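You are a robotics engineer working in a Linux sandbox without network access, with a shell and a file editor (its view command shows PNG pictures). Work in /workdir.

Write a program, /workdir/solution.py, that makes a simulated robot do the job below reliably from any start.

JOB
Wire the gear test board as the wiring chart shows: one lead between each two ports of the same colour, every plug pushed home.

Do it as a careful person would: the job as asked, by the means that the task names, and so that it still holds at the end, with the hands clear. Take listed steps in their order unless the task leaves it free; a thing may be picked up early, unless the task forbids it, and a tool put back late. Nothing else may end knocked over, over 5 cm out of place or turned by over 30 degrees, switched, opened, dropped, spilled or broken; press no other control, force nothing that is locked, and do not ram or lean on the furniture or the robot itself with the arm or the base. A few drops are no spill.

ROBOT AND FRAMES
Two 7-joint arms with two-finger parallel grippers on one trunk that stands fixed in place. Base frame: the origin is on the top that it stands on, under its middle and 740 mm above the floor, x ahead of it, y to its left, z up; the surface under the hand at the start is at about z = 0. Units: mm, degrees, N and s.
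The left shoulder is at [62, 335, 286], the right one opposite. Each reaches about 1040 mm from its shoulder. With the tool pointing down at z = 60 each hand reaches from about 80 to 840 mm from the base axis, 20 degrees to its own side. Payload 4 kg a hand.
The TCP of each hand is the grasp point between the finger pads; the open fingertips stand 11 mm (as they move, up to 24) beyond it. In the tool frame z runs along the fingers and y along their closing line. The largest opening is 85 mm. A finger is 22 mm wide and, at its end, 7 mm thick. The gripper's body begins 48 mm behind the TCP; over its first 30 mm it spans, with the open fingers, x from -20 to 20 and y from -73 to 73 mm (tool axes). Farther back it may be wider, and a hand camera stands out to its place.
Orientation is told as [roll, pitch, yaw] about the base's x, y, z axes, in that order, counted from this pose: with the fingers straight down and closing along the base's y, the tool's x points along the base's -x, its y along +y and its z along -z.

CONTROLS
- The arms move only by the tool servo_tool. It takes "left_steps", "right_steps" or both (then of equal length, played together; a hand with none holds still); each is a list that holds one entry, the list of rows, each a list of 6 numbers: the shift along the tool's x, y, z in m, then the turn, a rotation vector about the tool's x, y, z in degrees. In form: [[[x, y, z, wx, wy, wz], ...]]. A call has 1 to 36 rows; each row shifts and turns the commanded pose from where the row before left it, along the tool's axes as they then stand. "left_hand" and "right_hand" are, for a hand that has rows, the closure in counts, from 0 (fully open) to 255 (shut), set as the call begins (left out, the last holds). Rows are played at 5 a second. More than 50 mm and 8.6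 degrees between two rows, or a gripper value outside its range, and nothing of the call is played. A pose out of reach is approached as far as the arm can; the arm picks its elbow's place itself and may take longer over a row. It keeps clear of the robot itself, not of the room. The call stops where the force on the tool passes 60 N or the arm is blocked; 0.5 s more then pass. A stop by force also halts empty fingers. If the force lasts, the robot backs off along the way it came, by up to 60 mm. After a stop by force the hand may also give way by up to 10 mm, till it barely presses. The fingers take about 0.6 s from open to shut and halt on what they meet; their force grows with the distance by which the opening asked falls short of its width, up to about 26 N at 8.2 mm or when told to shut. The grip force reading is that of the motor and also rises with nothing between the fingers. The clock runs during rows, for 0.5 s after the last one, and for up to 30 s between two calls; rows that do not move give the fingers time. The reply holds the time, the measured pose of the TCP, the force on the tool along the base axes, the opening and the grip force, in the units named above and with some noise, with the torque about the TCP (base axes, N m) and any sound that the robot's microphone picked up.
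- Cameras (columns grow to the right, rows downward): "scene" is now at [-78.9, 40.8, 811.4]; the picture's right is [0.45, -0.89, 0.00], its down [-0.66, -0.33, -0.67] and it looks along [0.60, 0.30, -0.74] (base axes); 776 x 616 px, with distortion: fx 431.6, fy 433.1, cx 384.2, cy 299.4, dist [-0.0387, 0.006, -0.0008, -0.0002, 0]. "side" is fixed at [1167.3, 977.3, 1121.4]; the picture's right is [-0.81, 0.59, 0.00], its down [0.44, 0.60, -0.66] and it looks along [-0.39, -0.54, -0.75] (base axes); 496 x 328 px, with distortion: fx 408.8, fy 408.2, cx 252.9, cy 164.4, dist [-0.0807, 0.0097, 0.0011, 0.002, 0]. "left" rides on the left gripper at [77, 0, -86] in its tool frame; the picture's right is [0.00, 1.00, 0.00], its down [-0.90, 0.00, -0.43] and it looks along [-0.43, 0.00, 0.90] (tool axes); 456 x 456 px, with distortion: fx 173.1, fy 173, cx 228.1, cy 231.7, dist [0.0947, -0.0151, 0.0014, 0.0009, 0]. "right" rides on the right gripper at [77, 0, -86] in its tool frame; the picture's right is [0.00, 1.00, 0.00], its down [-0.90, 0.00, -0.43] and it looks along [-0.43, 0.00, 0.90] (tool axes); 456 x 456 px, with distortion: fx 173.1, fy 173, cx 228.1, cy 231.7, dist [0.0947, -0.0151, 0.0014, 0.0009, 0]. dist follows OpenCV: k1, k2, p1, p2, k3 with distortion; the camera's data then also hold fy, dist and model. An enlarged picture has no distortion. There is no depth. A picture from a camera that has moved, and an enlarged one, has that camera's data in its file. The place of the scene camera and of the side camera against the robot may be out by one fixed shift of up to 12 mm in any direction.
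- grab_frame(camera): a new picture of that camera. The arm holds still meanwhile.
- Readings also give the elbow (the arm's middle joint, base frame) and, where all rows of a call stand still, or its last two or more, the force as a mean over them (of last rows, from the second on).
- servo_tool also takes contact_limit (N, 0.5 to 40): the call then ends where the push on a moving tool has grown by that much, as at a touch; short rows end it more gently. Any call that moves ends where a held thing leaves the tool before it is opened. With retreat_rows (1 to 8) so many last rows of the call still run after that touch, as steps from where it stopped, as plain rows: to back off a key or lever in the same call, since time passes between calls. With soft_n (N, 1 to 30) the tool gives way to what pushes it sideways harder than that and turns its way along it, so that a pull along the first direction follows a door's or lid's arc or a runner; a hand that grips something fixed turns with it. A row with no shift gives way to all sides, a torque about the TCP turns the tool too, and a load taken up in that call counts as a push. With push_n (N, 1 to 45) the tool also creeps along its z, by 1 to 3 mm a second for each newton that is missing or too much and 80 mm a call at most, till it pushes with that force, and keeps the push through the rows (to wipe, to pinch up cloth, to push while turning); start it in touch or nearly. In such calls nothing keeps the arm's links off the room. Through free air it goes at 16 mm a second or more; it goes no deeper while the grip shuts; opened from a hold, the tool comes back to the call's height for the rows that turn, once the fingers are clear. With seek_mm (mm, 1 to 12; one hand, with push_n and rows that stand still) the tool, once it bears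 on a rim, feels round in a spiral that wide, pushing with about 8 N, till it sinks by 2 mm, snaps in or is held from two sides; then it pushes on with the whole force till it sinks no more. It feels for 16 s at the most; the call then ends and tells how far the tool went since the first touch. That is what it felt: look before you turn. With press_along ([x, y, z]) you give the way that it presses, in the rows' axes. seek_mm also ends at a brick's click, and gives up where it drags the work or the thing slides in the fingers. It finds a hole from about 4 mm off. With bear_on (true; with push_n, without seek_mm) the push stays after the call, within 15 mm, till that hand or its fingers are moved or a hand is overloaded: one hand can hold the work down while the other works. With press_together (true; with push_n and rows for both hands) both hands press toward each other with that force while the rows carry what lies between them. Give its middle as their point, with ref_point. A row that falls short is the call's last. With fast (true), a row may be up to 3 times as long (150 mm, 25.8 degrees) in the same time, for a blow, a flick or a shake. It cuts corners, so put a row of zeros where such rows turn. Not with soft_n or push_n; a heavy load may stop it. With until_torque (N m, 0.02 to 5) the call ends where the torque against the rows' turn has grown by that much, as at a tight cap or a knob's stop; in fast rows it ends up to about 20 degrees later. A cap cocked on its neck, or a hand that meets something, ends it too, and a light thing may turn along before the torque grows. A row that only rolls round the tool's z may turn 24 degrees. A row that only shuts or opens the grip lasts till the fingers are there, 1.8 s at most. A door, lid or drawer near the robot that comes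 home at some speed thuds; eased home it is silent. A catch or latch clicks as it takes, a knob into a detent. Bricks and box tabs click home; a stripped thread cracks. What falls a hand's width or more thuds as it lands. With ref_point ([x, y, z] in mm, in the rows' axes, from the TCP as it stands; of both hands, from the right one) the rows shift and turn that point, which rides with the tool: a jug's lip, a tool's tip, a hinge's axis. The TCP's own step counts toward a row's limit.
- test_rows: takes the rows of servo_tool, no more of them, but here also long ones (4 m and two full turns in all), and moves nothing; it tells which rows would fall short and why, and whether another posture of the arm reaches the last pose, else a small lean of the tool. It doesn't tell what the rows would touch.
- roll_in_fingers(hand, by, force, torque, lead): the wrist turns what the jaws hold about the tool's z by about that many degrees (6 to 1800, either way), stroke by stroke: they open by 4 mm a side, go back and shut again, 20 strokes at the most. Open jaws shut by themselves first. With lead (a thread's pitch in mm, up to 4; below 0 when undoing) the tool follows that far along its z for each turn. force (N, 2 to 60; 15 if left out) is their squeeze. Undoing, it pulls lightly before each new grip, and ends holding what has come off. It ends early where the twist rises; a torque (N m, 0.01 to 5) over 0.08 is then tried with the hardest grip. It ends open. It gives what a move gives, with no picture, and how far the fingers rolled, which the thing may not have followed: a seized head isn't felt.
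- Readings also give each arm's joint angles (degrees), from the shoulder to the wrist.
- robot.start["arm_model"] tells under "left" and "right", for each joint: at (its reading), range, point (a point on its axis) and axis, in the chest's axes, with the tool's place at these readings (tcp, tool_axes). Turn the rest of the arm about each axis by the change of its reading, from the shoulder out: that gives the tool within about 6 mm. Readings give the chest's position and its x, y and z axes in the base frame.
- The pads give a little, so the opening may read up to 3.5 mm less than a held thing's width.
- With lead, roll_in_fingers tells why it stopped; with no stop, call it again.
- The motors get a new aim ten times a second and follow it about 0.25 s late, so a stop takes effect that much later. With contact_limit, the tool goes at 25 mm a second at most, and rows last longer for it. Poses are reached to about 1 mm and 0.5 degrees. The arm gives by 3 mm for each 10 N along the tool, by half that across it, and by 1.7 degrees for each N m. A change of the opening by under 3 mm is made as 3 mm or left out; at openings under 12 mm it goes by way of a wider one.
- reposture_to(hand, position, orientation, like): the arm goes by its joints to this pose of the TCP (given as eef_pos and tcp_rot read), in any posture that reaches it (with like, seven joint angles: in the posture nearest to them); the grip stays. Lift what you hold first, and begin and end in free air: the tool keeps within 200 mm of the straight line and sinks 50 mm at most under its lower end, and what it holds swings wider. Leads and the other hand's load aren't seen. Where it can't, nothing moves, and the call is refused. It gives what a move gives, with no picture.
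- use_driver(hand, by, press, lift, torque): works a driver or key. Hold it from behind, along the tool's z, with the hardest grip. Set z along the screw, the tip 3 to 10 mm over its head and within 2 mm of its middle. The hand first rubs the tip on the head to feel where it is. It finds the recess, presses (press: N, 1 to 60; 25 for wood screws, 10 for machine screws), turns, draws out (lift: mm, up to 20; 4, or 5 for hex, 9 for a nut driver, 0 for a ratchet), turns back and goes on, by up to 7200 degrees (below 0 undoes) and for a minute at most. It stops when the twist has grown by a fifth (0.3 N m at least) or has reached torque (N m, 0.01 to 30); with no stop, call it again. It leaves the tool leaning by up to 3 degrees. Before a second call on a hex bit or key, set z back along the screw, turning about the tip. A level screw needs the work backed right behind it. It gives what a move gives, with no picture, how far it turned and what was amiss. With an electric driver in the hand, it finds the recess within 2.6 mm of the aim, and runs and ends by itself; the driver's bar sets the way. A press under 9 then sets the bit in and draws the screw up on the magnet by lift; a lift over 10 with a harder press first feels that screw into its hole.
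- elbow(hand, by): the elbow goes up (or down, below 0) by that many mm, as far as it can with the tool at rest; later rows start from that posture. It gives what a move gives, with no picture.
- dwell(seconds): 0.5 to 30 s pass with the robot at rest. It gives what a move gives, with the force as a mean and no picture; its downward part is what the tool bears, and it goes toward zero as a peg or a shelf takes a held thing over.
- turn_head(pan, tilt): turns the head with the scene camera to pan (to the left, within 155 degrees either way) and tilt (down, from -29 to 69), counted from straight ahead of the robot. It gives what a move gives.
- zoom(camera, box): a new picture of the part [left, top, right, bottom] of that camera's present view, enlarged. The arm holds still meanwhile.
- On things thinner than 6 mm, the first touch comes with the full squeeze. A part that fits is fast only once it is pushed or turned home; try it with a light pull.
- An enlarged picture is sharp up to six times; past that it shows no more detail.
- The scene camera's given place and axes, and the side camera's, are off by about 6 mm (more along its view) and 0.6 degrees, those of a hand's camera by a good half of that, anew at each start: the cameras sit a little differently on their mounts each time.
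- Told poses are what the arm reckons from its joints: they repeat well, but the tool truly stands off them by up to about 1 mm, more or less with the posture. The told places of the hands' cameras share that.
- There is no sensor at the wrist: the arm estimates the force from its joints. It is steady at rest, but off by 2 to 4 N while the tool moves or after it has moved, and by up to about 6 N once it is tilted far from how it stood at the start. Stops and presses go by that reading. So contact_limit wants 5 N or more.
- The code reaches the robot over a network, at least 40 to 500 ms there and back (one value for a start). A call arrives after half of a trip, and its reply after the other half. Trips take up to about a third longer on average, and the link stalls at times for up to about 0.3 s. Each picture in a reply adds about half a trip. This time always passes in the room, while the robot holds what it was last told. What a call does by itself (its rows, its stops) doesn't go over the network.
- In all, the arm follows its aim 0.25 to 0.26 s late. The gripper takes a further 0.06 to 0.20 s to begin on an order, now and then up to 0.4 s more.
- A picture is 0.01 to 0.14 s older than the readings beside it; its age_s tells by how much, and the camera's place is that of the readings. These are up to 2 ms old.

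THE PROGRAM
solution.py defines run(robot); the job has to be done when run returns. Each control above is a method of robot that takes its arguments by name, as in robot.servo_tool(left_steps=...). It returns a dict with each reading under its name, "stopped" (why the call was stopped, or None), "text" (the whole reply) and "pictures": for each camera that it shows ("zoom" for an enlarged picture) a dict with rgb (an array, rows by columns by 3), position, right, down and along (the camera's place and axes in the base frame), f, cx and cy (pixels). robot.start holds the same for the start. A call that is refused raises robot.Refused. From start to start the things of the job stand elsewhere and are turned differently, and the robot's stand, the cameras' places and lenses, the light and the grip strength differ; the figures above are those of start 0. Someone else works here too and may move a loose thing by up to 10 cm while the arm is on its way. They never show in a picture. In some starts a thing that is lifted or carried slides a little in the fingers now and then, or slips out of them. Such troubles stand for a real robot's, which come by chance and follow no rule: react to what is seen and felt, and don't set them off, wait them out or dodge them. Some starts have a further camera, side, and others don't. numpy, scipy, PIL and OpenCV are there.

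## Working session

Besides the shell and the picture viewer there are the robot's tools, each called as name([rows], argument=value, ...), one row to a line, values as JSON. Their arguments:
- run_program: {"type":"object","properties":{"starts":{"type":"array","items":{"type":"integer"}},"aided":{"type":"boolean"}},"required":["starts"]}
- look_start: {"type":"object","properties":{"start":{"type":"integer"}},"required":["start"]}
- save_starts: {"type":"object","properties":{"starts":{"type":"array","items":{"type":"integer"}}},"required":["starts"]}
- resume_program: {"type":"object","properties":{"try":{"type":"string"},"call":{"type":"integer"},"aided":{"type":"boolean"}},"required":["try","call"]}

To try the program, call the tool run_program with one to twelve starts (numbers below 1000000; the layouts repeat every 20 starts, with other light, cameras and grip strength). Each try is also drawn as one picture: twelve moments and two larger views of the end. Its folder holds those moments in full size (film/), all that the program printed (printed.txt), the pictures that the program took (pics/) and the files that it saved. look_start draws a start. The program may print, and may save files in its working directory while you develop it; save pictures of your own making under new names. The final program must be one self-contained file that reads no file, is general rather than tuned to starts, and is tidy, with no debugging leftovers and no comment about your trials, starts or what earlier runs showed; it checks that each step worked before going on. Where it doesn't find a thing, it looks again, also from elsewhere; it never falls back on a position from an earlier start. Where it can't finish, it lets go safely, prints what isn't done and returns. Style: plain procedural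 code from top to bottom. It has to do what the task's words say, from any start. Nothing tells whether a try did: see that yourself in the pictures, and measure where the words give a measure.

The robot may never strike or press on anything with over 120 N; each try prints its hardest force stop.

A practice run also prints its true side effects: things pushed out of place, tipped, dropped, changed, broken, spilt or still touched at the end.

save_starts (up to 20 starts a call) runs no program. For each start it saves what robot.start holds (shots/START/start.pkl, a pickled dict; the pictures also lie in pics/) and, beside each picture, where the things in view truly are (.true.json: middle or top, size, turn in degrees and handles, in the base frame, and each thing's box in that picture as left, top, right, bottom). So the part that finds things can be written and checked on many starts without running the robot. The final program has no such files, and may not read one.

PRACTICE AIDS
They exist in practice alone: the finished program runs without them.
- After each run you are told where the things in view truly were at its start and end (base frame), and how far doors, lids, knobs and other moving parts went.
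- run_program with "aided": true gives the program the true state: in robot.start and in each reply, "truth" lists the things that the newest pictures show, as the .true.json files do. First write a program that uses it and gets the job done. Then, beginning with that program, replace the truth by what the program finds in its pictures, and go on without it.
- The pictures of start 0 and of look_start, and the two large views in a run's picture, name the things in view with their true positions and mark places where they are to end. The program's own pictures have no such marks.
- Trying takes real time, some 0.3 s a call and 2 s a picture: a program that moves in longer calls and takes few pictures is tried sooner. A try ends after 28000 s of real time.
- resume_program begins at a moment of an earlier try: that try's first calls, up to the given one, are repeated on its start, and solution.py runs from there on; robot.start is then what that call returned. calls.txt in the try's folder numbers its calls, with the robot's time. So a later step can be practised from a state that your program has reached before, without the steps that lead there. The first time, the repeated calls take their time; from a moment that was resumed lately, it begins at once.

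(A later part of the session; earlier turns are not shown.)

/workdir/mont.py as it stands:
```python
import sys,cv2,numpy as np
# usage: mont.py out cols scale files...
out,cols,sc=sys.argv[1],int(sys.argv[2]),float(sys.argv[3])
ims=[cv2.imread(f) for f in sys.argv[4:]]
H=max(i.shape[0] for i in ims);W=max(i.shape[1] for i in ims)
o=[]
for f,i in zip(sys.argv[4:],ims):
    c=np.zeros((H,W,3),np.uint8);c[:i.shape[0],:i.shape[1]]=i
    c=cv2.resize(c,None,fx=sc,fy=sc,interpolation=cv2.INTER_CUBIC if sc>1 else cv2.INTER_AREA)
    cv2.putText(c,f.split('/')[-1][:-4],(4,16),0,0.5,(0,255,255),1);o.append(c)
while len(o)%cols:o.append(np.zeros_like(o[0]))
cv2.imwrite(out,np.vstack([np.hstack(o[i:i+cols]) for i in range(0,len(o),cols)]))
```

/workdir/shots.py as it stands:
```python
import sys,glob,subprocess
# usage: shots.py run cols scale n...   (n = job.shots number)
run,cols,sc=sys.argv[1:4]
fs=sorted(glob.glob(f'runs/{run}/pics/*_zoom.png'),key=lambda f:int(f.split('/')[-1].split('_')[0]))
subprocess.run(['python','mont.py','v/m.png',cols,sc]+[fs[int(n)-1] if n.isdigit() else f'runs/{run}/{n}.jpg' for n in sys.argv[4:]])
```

View /workdir/v/a.png

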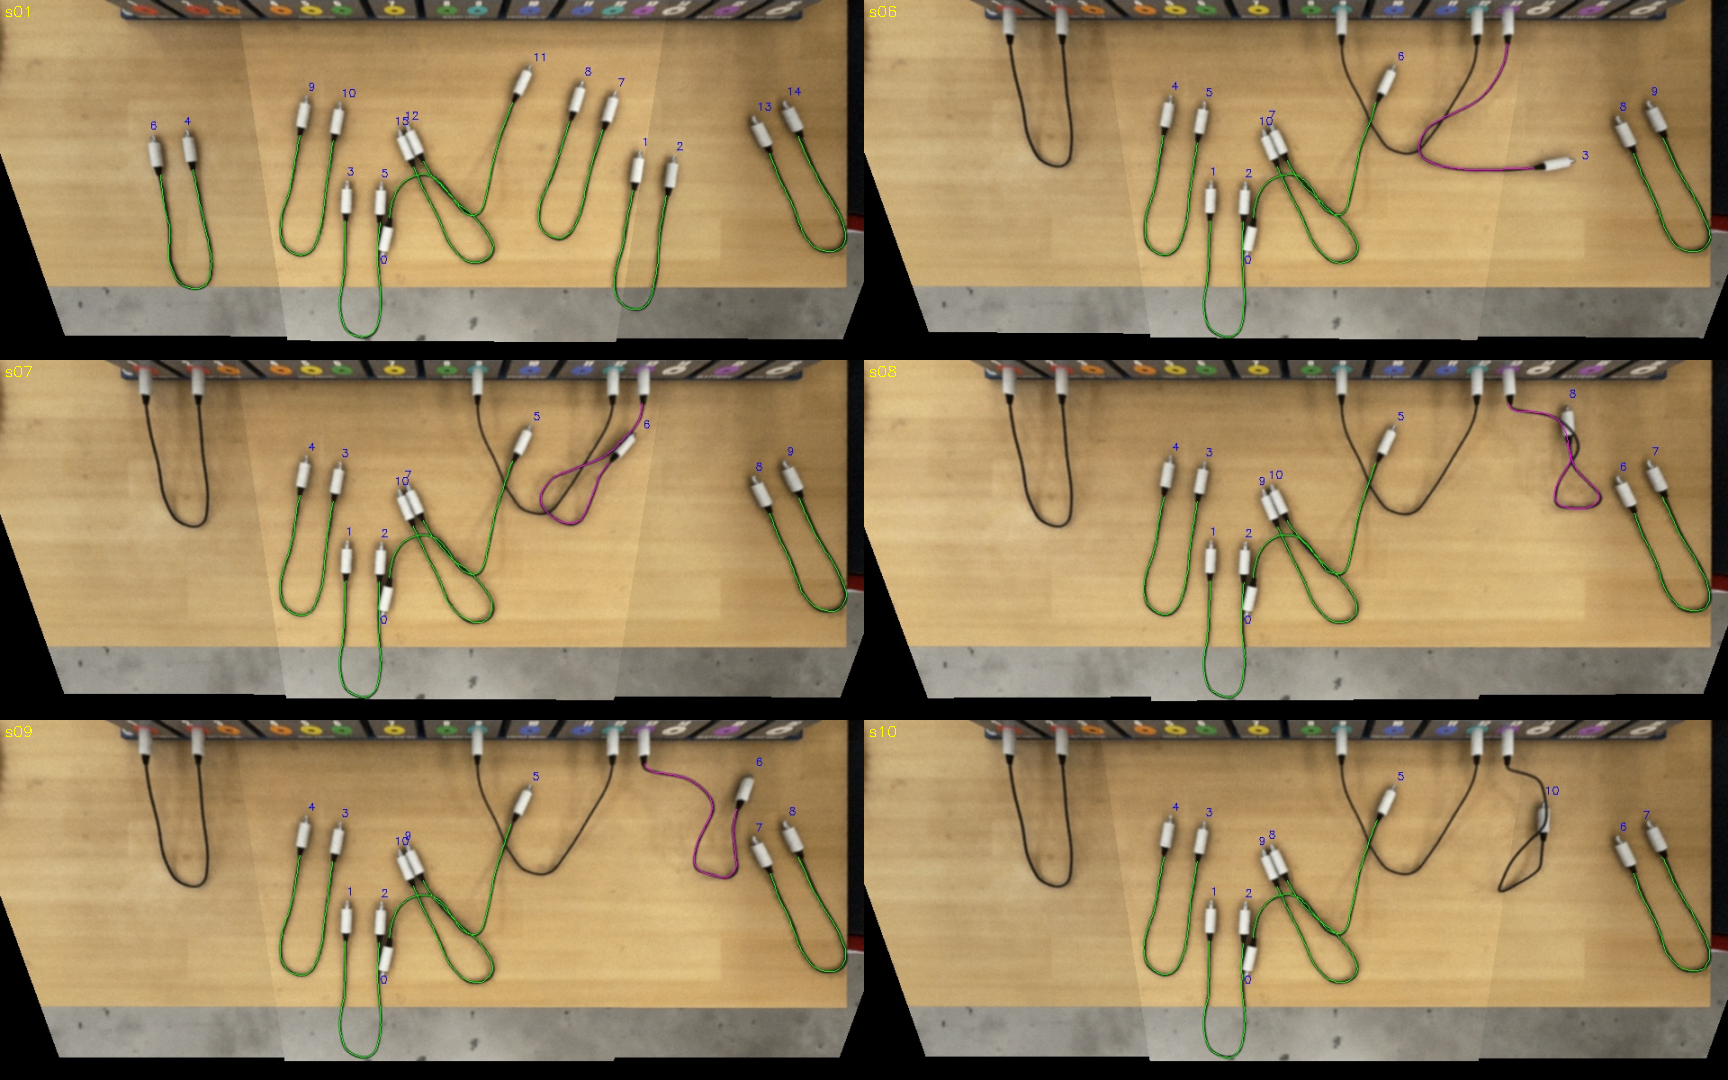

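View /workdir/v/m.png

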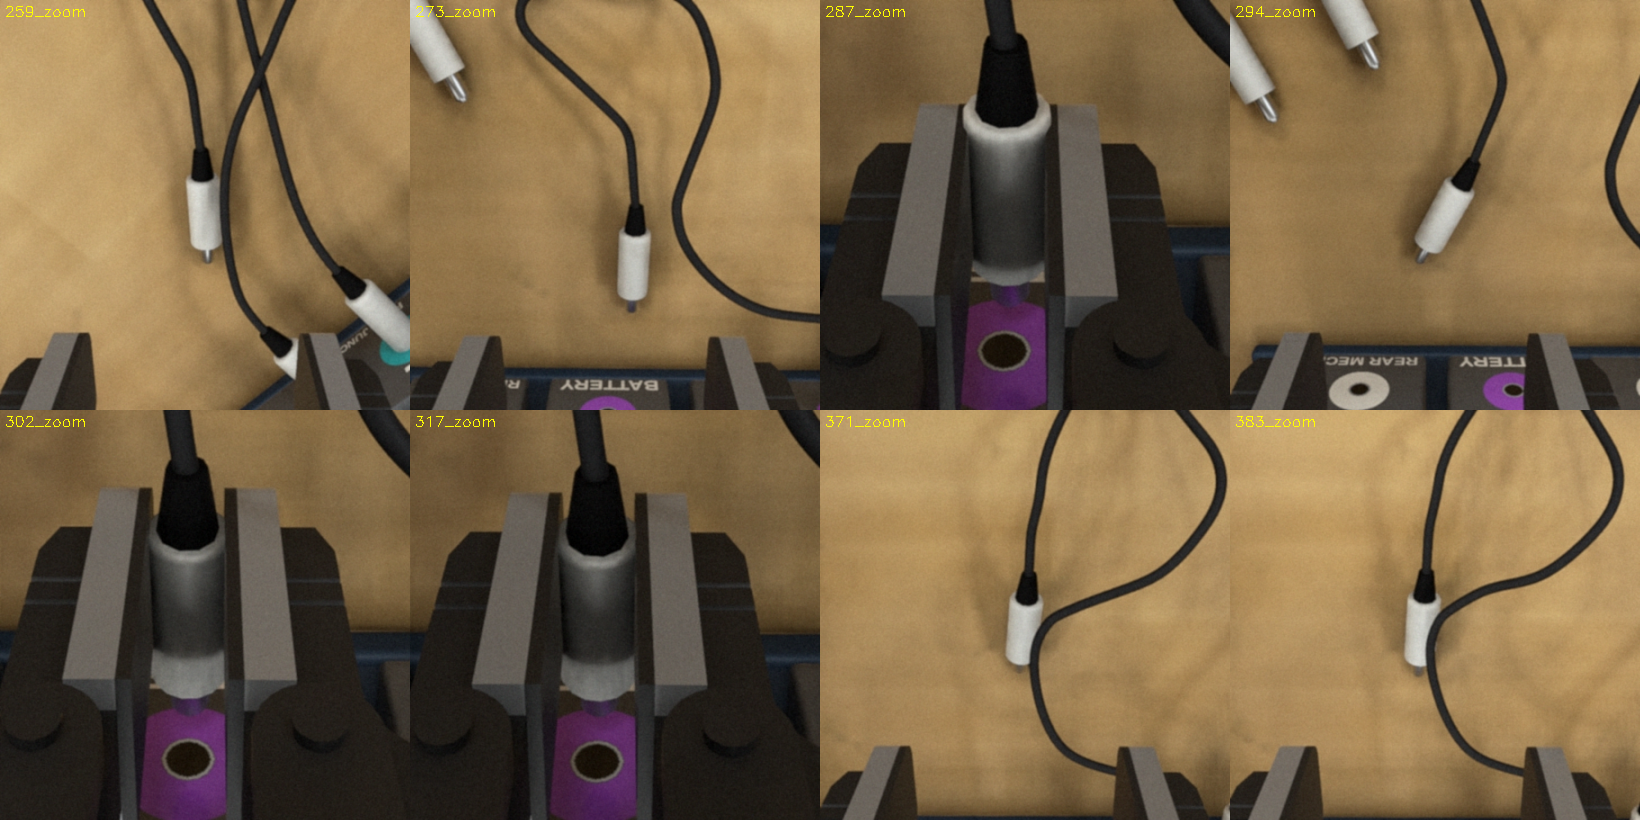

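```bash
cd /workdir && grep -v "^    " runs/010_start8/log.txt | grep -v "^hole\|^shot" | sed -E 's/gaps .*//; s/point: array//; s/\{cost/{c/; s/, hand: / /; s/stance: namespace//; s/opening/op/; s/station/st/' | cut -c1-190 | sed -n '121,215p'; grep -n "passed its limit" runs/010_start8/log.txt | cut -c1-150
```

```text
SURVEY 13 shot 88 t 700.0 plugs 9 seated 7 minlike 1.1 leads [(6, 7, -3), (0, 5, -2), (1, 4, 5), (2, 3, 15)] tails [] 
plan total 9.5 own 1.2 pair (13, 15)
wire 13 [678. 640. 6.] 19 {c: 3.45 left, flip: 0, lean: -9, direct: False}
close 89 [([0.2, -2.6], 7, 1.5), ([-16.9, 31.8], 8, 1.5)]
take {c: 3.0, ([682.34, 640.03, 5.5 ]), yaw: 25.99, st: 5, op: 21.5, direct: False, over: 0.0, beside: False_} touch 0.5 floor 0.7 width 10.8
put down [670. 586. 6.] 0
wire 13 [670. 586. 6.] 0 {c: -0.25 left, flip: 0, lean: 0, direct: True_}
close 90 [([-0.0, -0.9], -1, 1.44), ([-26.0, -41.0], -4, 1.03)]
take {c: 0.0, ([674.81, 585.05, 5.5 ]), yaw: -0.64, st: 5, op: 21.5, direct: True, over: 0.0, beside: False_} touch 0.6 floor 0.6 width 10.8
held [ 0.2 -0.3 0.17 0.07 -4.4 6.3 ]
push home [ 0. 0.7 -1.1] 9.8:-1(1,-0) 9.0:-2(2,1) 7.4:1(1,0) 6.4:4(1,-1) 5.5:8(0,-1) 4.7:10(1,-1) 3.1:11(1,-2) 0.3:9(2,-3)S -0.0:12(2,-4)
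check 13 92 -0.15
SURVEY 14 shot 95 t 759.1 plugs 8 seated 8 minlike 1.14 leads [(1, 6, -1), (2, 5, 1), (3, 4, 18)] tails [(15, 7, [7.0, 40.0])] 
wire 15 [656. 662. 6.] -54 {c: -0.08 left, flip: 0, lean: 0, direct: True_}
close 96 [([-1.3, 2.5], -1, 1.41)]
take {c: 0.0, ([657.60, 660.76, 5.5 ]), yaw: -54.36, st: 5, op: 21.5, direct: True, over: 0.0, beside: False_} touch 0.4 floor 0.4 width 10.8
held [ 0. -0.7 0.17 0.08 -4.5 5.8 ]
push short [0. 2. 2.] 18.2:7(2,-0) 16.6:10(4,-2) 15.7:13(4,-3) 14.8:14(2,-3) 14.4:16(2,-2) 14.4:17(0,-2) 14.6:19(0,-2) 14.3:21(2,-2) 14.4:25(2,2) 13.0:28(4,15) 10.7:37(6,23) 10.7:37(4,16) 10
check 15 98 None
SURVEY 15 shot 101 t 803.4 plugs 8 seated 8 minlike 1.19 leads [(0, 6, -1), (2, 5, 2), (3, 7, 11)] tails [(15, 4, [8.0, 40.0])] 
wire 15 [581. 635. 6.] -31 {c: 4.85 left, flip: 0, lean: 17, direct: False}
close 102 [([-2.5, 0.6], 3, 1.32)]
take {c: 3.0, ([583.26, 633.62, 5.5 ]), yaw: -28.15, st: 5, op: 21.5, direct: False, over: 0.0, beside: False_} touch 0.6 floor 0.4 width 10.8
put down [579. 636. 6.] -28
wire 15 [579. 636. 6.] -28 {c: 4.87 left, flip: 0, lean: 17, direct: False}
close 103 [([0.2, -0.3], -1, 1.33)]
take {c: 3.0, ([583.45, 633.28, 5.5 ]), yaw: -29.26, st: 5, op: 21.5, direct: False, over: 0.0, beside: False_} touch 0.7 floor 0.4 width 10.8
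put down [579. 636. 6.] -29
wire 15 [579. 636. 6.] -29 {c: 4.85 left, flip: 0, lean: 17, direct: False}
close 104 [([0.5, -1.0], 0, 1.33)]
take {c: 3.0, ([584.00, 632.30 , 5.5 ]), yaw: -28.95, st: 5, op: 21.5, direct: False, over: 0.0, beside: False_} touch 0.5 floor 0.4 width 10.8
put down [580. 635. 6.] -29
wire 15 [580. 635. 6.] -29 {c: 4.86 left, flip: 0, lean: 17, direct: False}
close 105 [([-0.3, -0.6], 0, 1.33)]
take {c: 3.0, ([583.65, 631.67, 5.5 ]), yaw: -29.33, st: 5, op: 21.5, direct: False, over: 0.0, beside: False_} touch 0.6 floor 0.4 width 10.8
put down [579. 634. 6.] -29
SURVEY 16 shot 108 t 894.5 plugs 8 seated 8 minlike 1.17 leads [(0, 6, -2), (2, 3, 1), (4, 7, 14)] tails [(15, 5, [8.0, 40.0])] 
wire 15 [582. 632. 6.] -30 {c: 4.86 left, flip: 0, lean: 17, direct: False}
close 109 [([-2.7, 1.2], 0, 1.33)]
take {c: 3.0, ([583.85, 631.02, 5.5 ]), yaw: -30.55, st: 5, op: 21.5, direct: False, over: 0.0, beside: False_} touch 0.2 floor 0.4 width 10.8
put down [580. 634. 6.] -31
wire 15 [580. 634. 6.] -31 {c: 4.82 left, flip: 0, lean: 17, direct: False}
close 110 [([0.1, 0.9], 0, 1.33)]
take {c: 3.0, ([583.94, 631.86, 5.5 ]), yaw: -30.89, st: 5, op: 21.5, direct: False, over: 0.0, beside: False_} touch 0.4 floor 0.4 width 10.8
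put down [580. 634. 6.] -31
wire 15 [580. 634. 6.] -31 {c: 4.82 left, flip: 0, lean: 17, direct: False}
close 111 [([-0.4, -0.2], -1, 1.33)]
take {c: 3.0, ([583.47, 631.65 , 5.5 ]), yaw: -31.49, st: 5, op: 21.5, direct: False, over: 0.0, beside: False_} touch 0.6 floor 0.4 width 10.8
put down [579. 634. 6.] -31
wire 15 [579. 634. 6.] -31 {c: 4.80 left, flip: 0, lean: 17, direct: False}
close 112 [([-0.7, -0.6], 0, 1.33)]
take {c: 3.0, ([582.78, 631.03, 5.5 ]), yaw: -31.79, st: 5, op: 21.5, direct: False, over: 0.0, beside: False_} touch 0.7 floor 0.4 width 10.8
put down [579. 634. 6.] -32
SURVEY 17 shot 115 t 982.9 plugs 8 seated 8 minlike 1.18 leads [(0, 5, -1), (2, 3, 1), (4, 7, 36)] tails [(15, 6, [8.0, 40.0])] 
wire 15 [581. 633. 6.] -34 {c: 4.76 left, flip: 0, lean: 17, direct: False}
close 116 [([-2.6, 0.4], 3, 1.33)]
take {c: 3.0, ([582.75, 630.82, 5.5 ]), yaw: -31.29, st: 5, op: 21.5, direct: False, over: 0.0, beside: False_} touch 0.3 floor 0.4 width 10.8
put down [578. 633. 6.] -31
wire 15 [578. 633. 6.] -31 {c: 4.79 left, flip: 0, lean: 17, direct: False}
close 117 [([-0.9, -0.4], 1, 1.34)]
take {c: 3.0, ([581.89, 630.51, 5.5 ]), yaw: -30.47, st: 5, op: 21.5, direct: False, over: 0.0, beside: False_} touch 0.2 floor 0.4 width 10.8
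put down [578. 633. 6.] -30
wire 15 [578. 633. 6.] -30 {c: 4.79 left, flip: 0, lean: 17, direct: False}
close 118 [([-0.4, -0.1], -1, 1.35)]
take {c: 3.0, ([581.46, 630.31, 5.5 ]), yaw: -31.93, st: 5, op: 21.5, direct: False, over: 0.0, beside: False_} touch 0.6 floor 0.4 width 10.8
put down [577. 633. 6.] -32
wire 15 [577. 633. 6.] -32 {c: 4.75 left, flip: 0, lean: 17, direct: False}
close 119 [([-1.4, -0.1], 0, 1.36)]
take {c: 3.0, ([580.09, 630.18, 5.5 ]), yaw: -31.70, st: 5, op: 21.5, direct: False, over: 0.0, beside: False_} touch 0.5 floor 0.4 width 10.8
put down [576. 633. 6.] -32
SURVEY 18 shot 122 t 1073.3 plugs 8 seated 8 minlike 1.17 leads [(0, 5, -2), (3, 6, 1), (2, 4, 16)] tails [(15, 7, [8.0, 40.0])] 
wire 15 [578. 631. 6.] -34 {c: 4.72 left, flip: 0, lean: 17, direct: False}
close 123 [([-2.5, 0.6], 1, 1.37)]
take {c: 3.16, ([581.41, 628.07, 5.5 ]), yaw: -32.54, st: 7, op: 21.5, direct: False, over: 0.0, beside: False_} touch 0.5 floor 0.4 width 10.8
put down [576. 632. 6.] -33
wire 15 [576. 632. 6.] -33 {c: 4.71 left, flip: 0, lean: 17, direct: False}
close 124 [([-0.5, -0.2], -1, 1.37)]
take {c: 3.16, ([580.87, 627.81, 5.5 ]), yaw: -33.16, st: 7, op: 21.5, direct: False, over: 0.0, beside: False_} touch 0.4 floor 0.4 width 10.8
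put down [575. 632. 6.] -33
wire 15 [575. 632. 6.] -33 None
SURVEY 19 shot 127 t 1122.1 plugs 8 seated 8 minlike 1.18 leads [(0, 5, -1), (2, 4, 1), (3, 7, 11)] tails [(15, 6, [8.0, 40.0])] 
wire 15 [577. 630. 6.] -35 {c: 4.68 left, flip: 0, lean: 17, direct: False}
close 128 [([-2.4, 1.1], 1, 1.37)]
take {c: 3.16, ([580.66, 627.55, 5.5 ]), yaw: -33.25, st: 7, op: 21.5, direct: False, over: 0.0, beside: False_} touch 0.5 floor 0.4 width 10.8
put down [575. 631. 6.] -33
wire 15 [575. 631. 6.] -33 None
SURVEY 20 shot 131 t 1149.1 plugs 8 seated 8 minlike 1.17 leads [(0, 6, -1), (3, 5, 1), (4, 7, 11)] tails [(15, 2, [8.0, 40.0])] 
wire 15 [576. 630. 6.] -36 None
take {c: 0.83, ([612.07, 607.40, 1.5 ]), yaw: -32.05, st: 43.0, op: 16.5, direct: False, beside: False, (cost=-1.0, hand=left, flip=0, lean=0, direct=True_)} touch 0.8 floor 0.8 width 2.4
put down [610. 646. 6.] 0
SURVEY 21 shot 134 t 1177.2 plugs 8 seated 8 minlike 1.16 leads [(0, 6, -1), (3, 5, 1), (2, 7, 11)] tails [(15, 4, [6.0, 40.0])] 
wire 15 [607. 644. 6.] -8 {c: -0.89 left, flip: 0, lean: 0, direct: True_}
close 135 [([-1.2, 1.0], 2, 1.44)]
take {c: 0.0, ([611.21, 644.60, 5.5 ]), yaw: -5.38, st: 5, op: 21.5, direct: True, over: 0.0, beside: False_} touch 0.3 floor 0.3 width 10.8
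held [ 0.1 -0.5 0.17 0.07 -4.6 5.8 ]
550:    l 794.8 1 goal [548.5, 638.7, 50.4] [578.0, 643.5, 43.5] [-4.2, -5.9, 179.6] F [-1.1, -0.9, -2.8] op 10.8 q [-24.6, 57.1, 7.2, 64.5, 0.6, 61.8
1054:    l 1551.7 1 goal [553.5, 638.7, 50.7] [577.6, 639.5, 40.9] [-2.9, -5.7, 179.5] F [-3.6, 0.2, -0.4] op 10.8 q [-26.4, 57.3, 4.0, 64.2, 2.2, 62.
```

```bash
cd /workdir && python shots.py 010_start8 2 0.9 s12 s13 s14 s15 s16 s17 s19 s21
```

```text
(no output)
```

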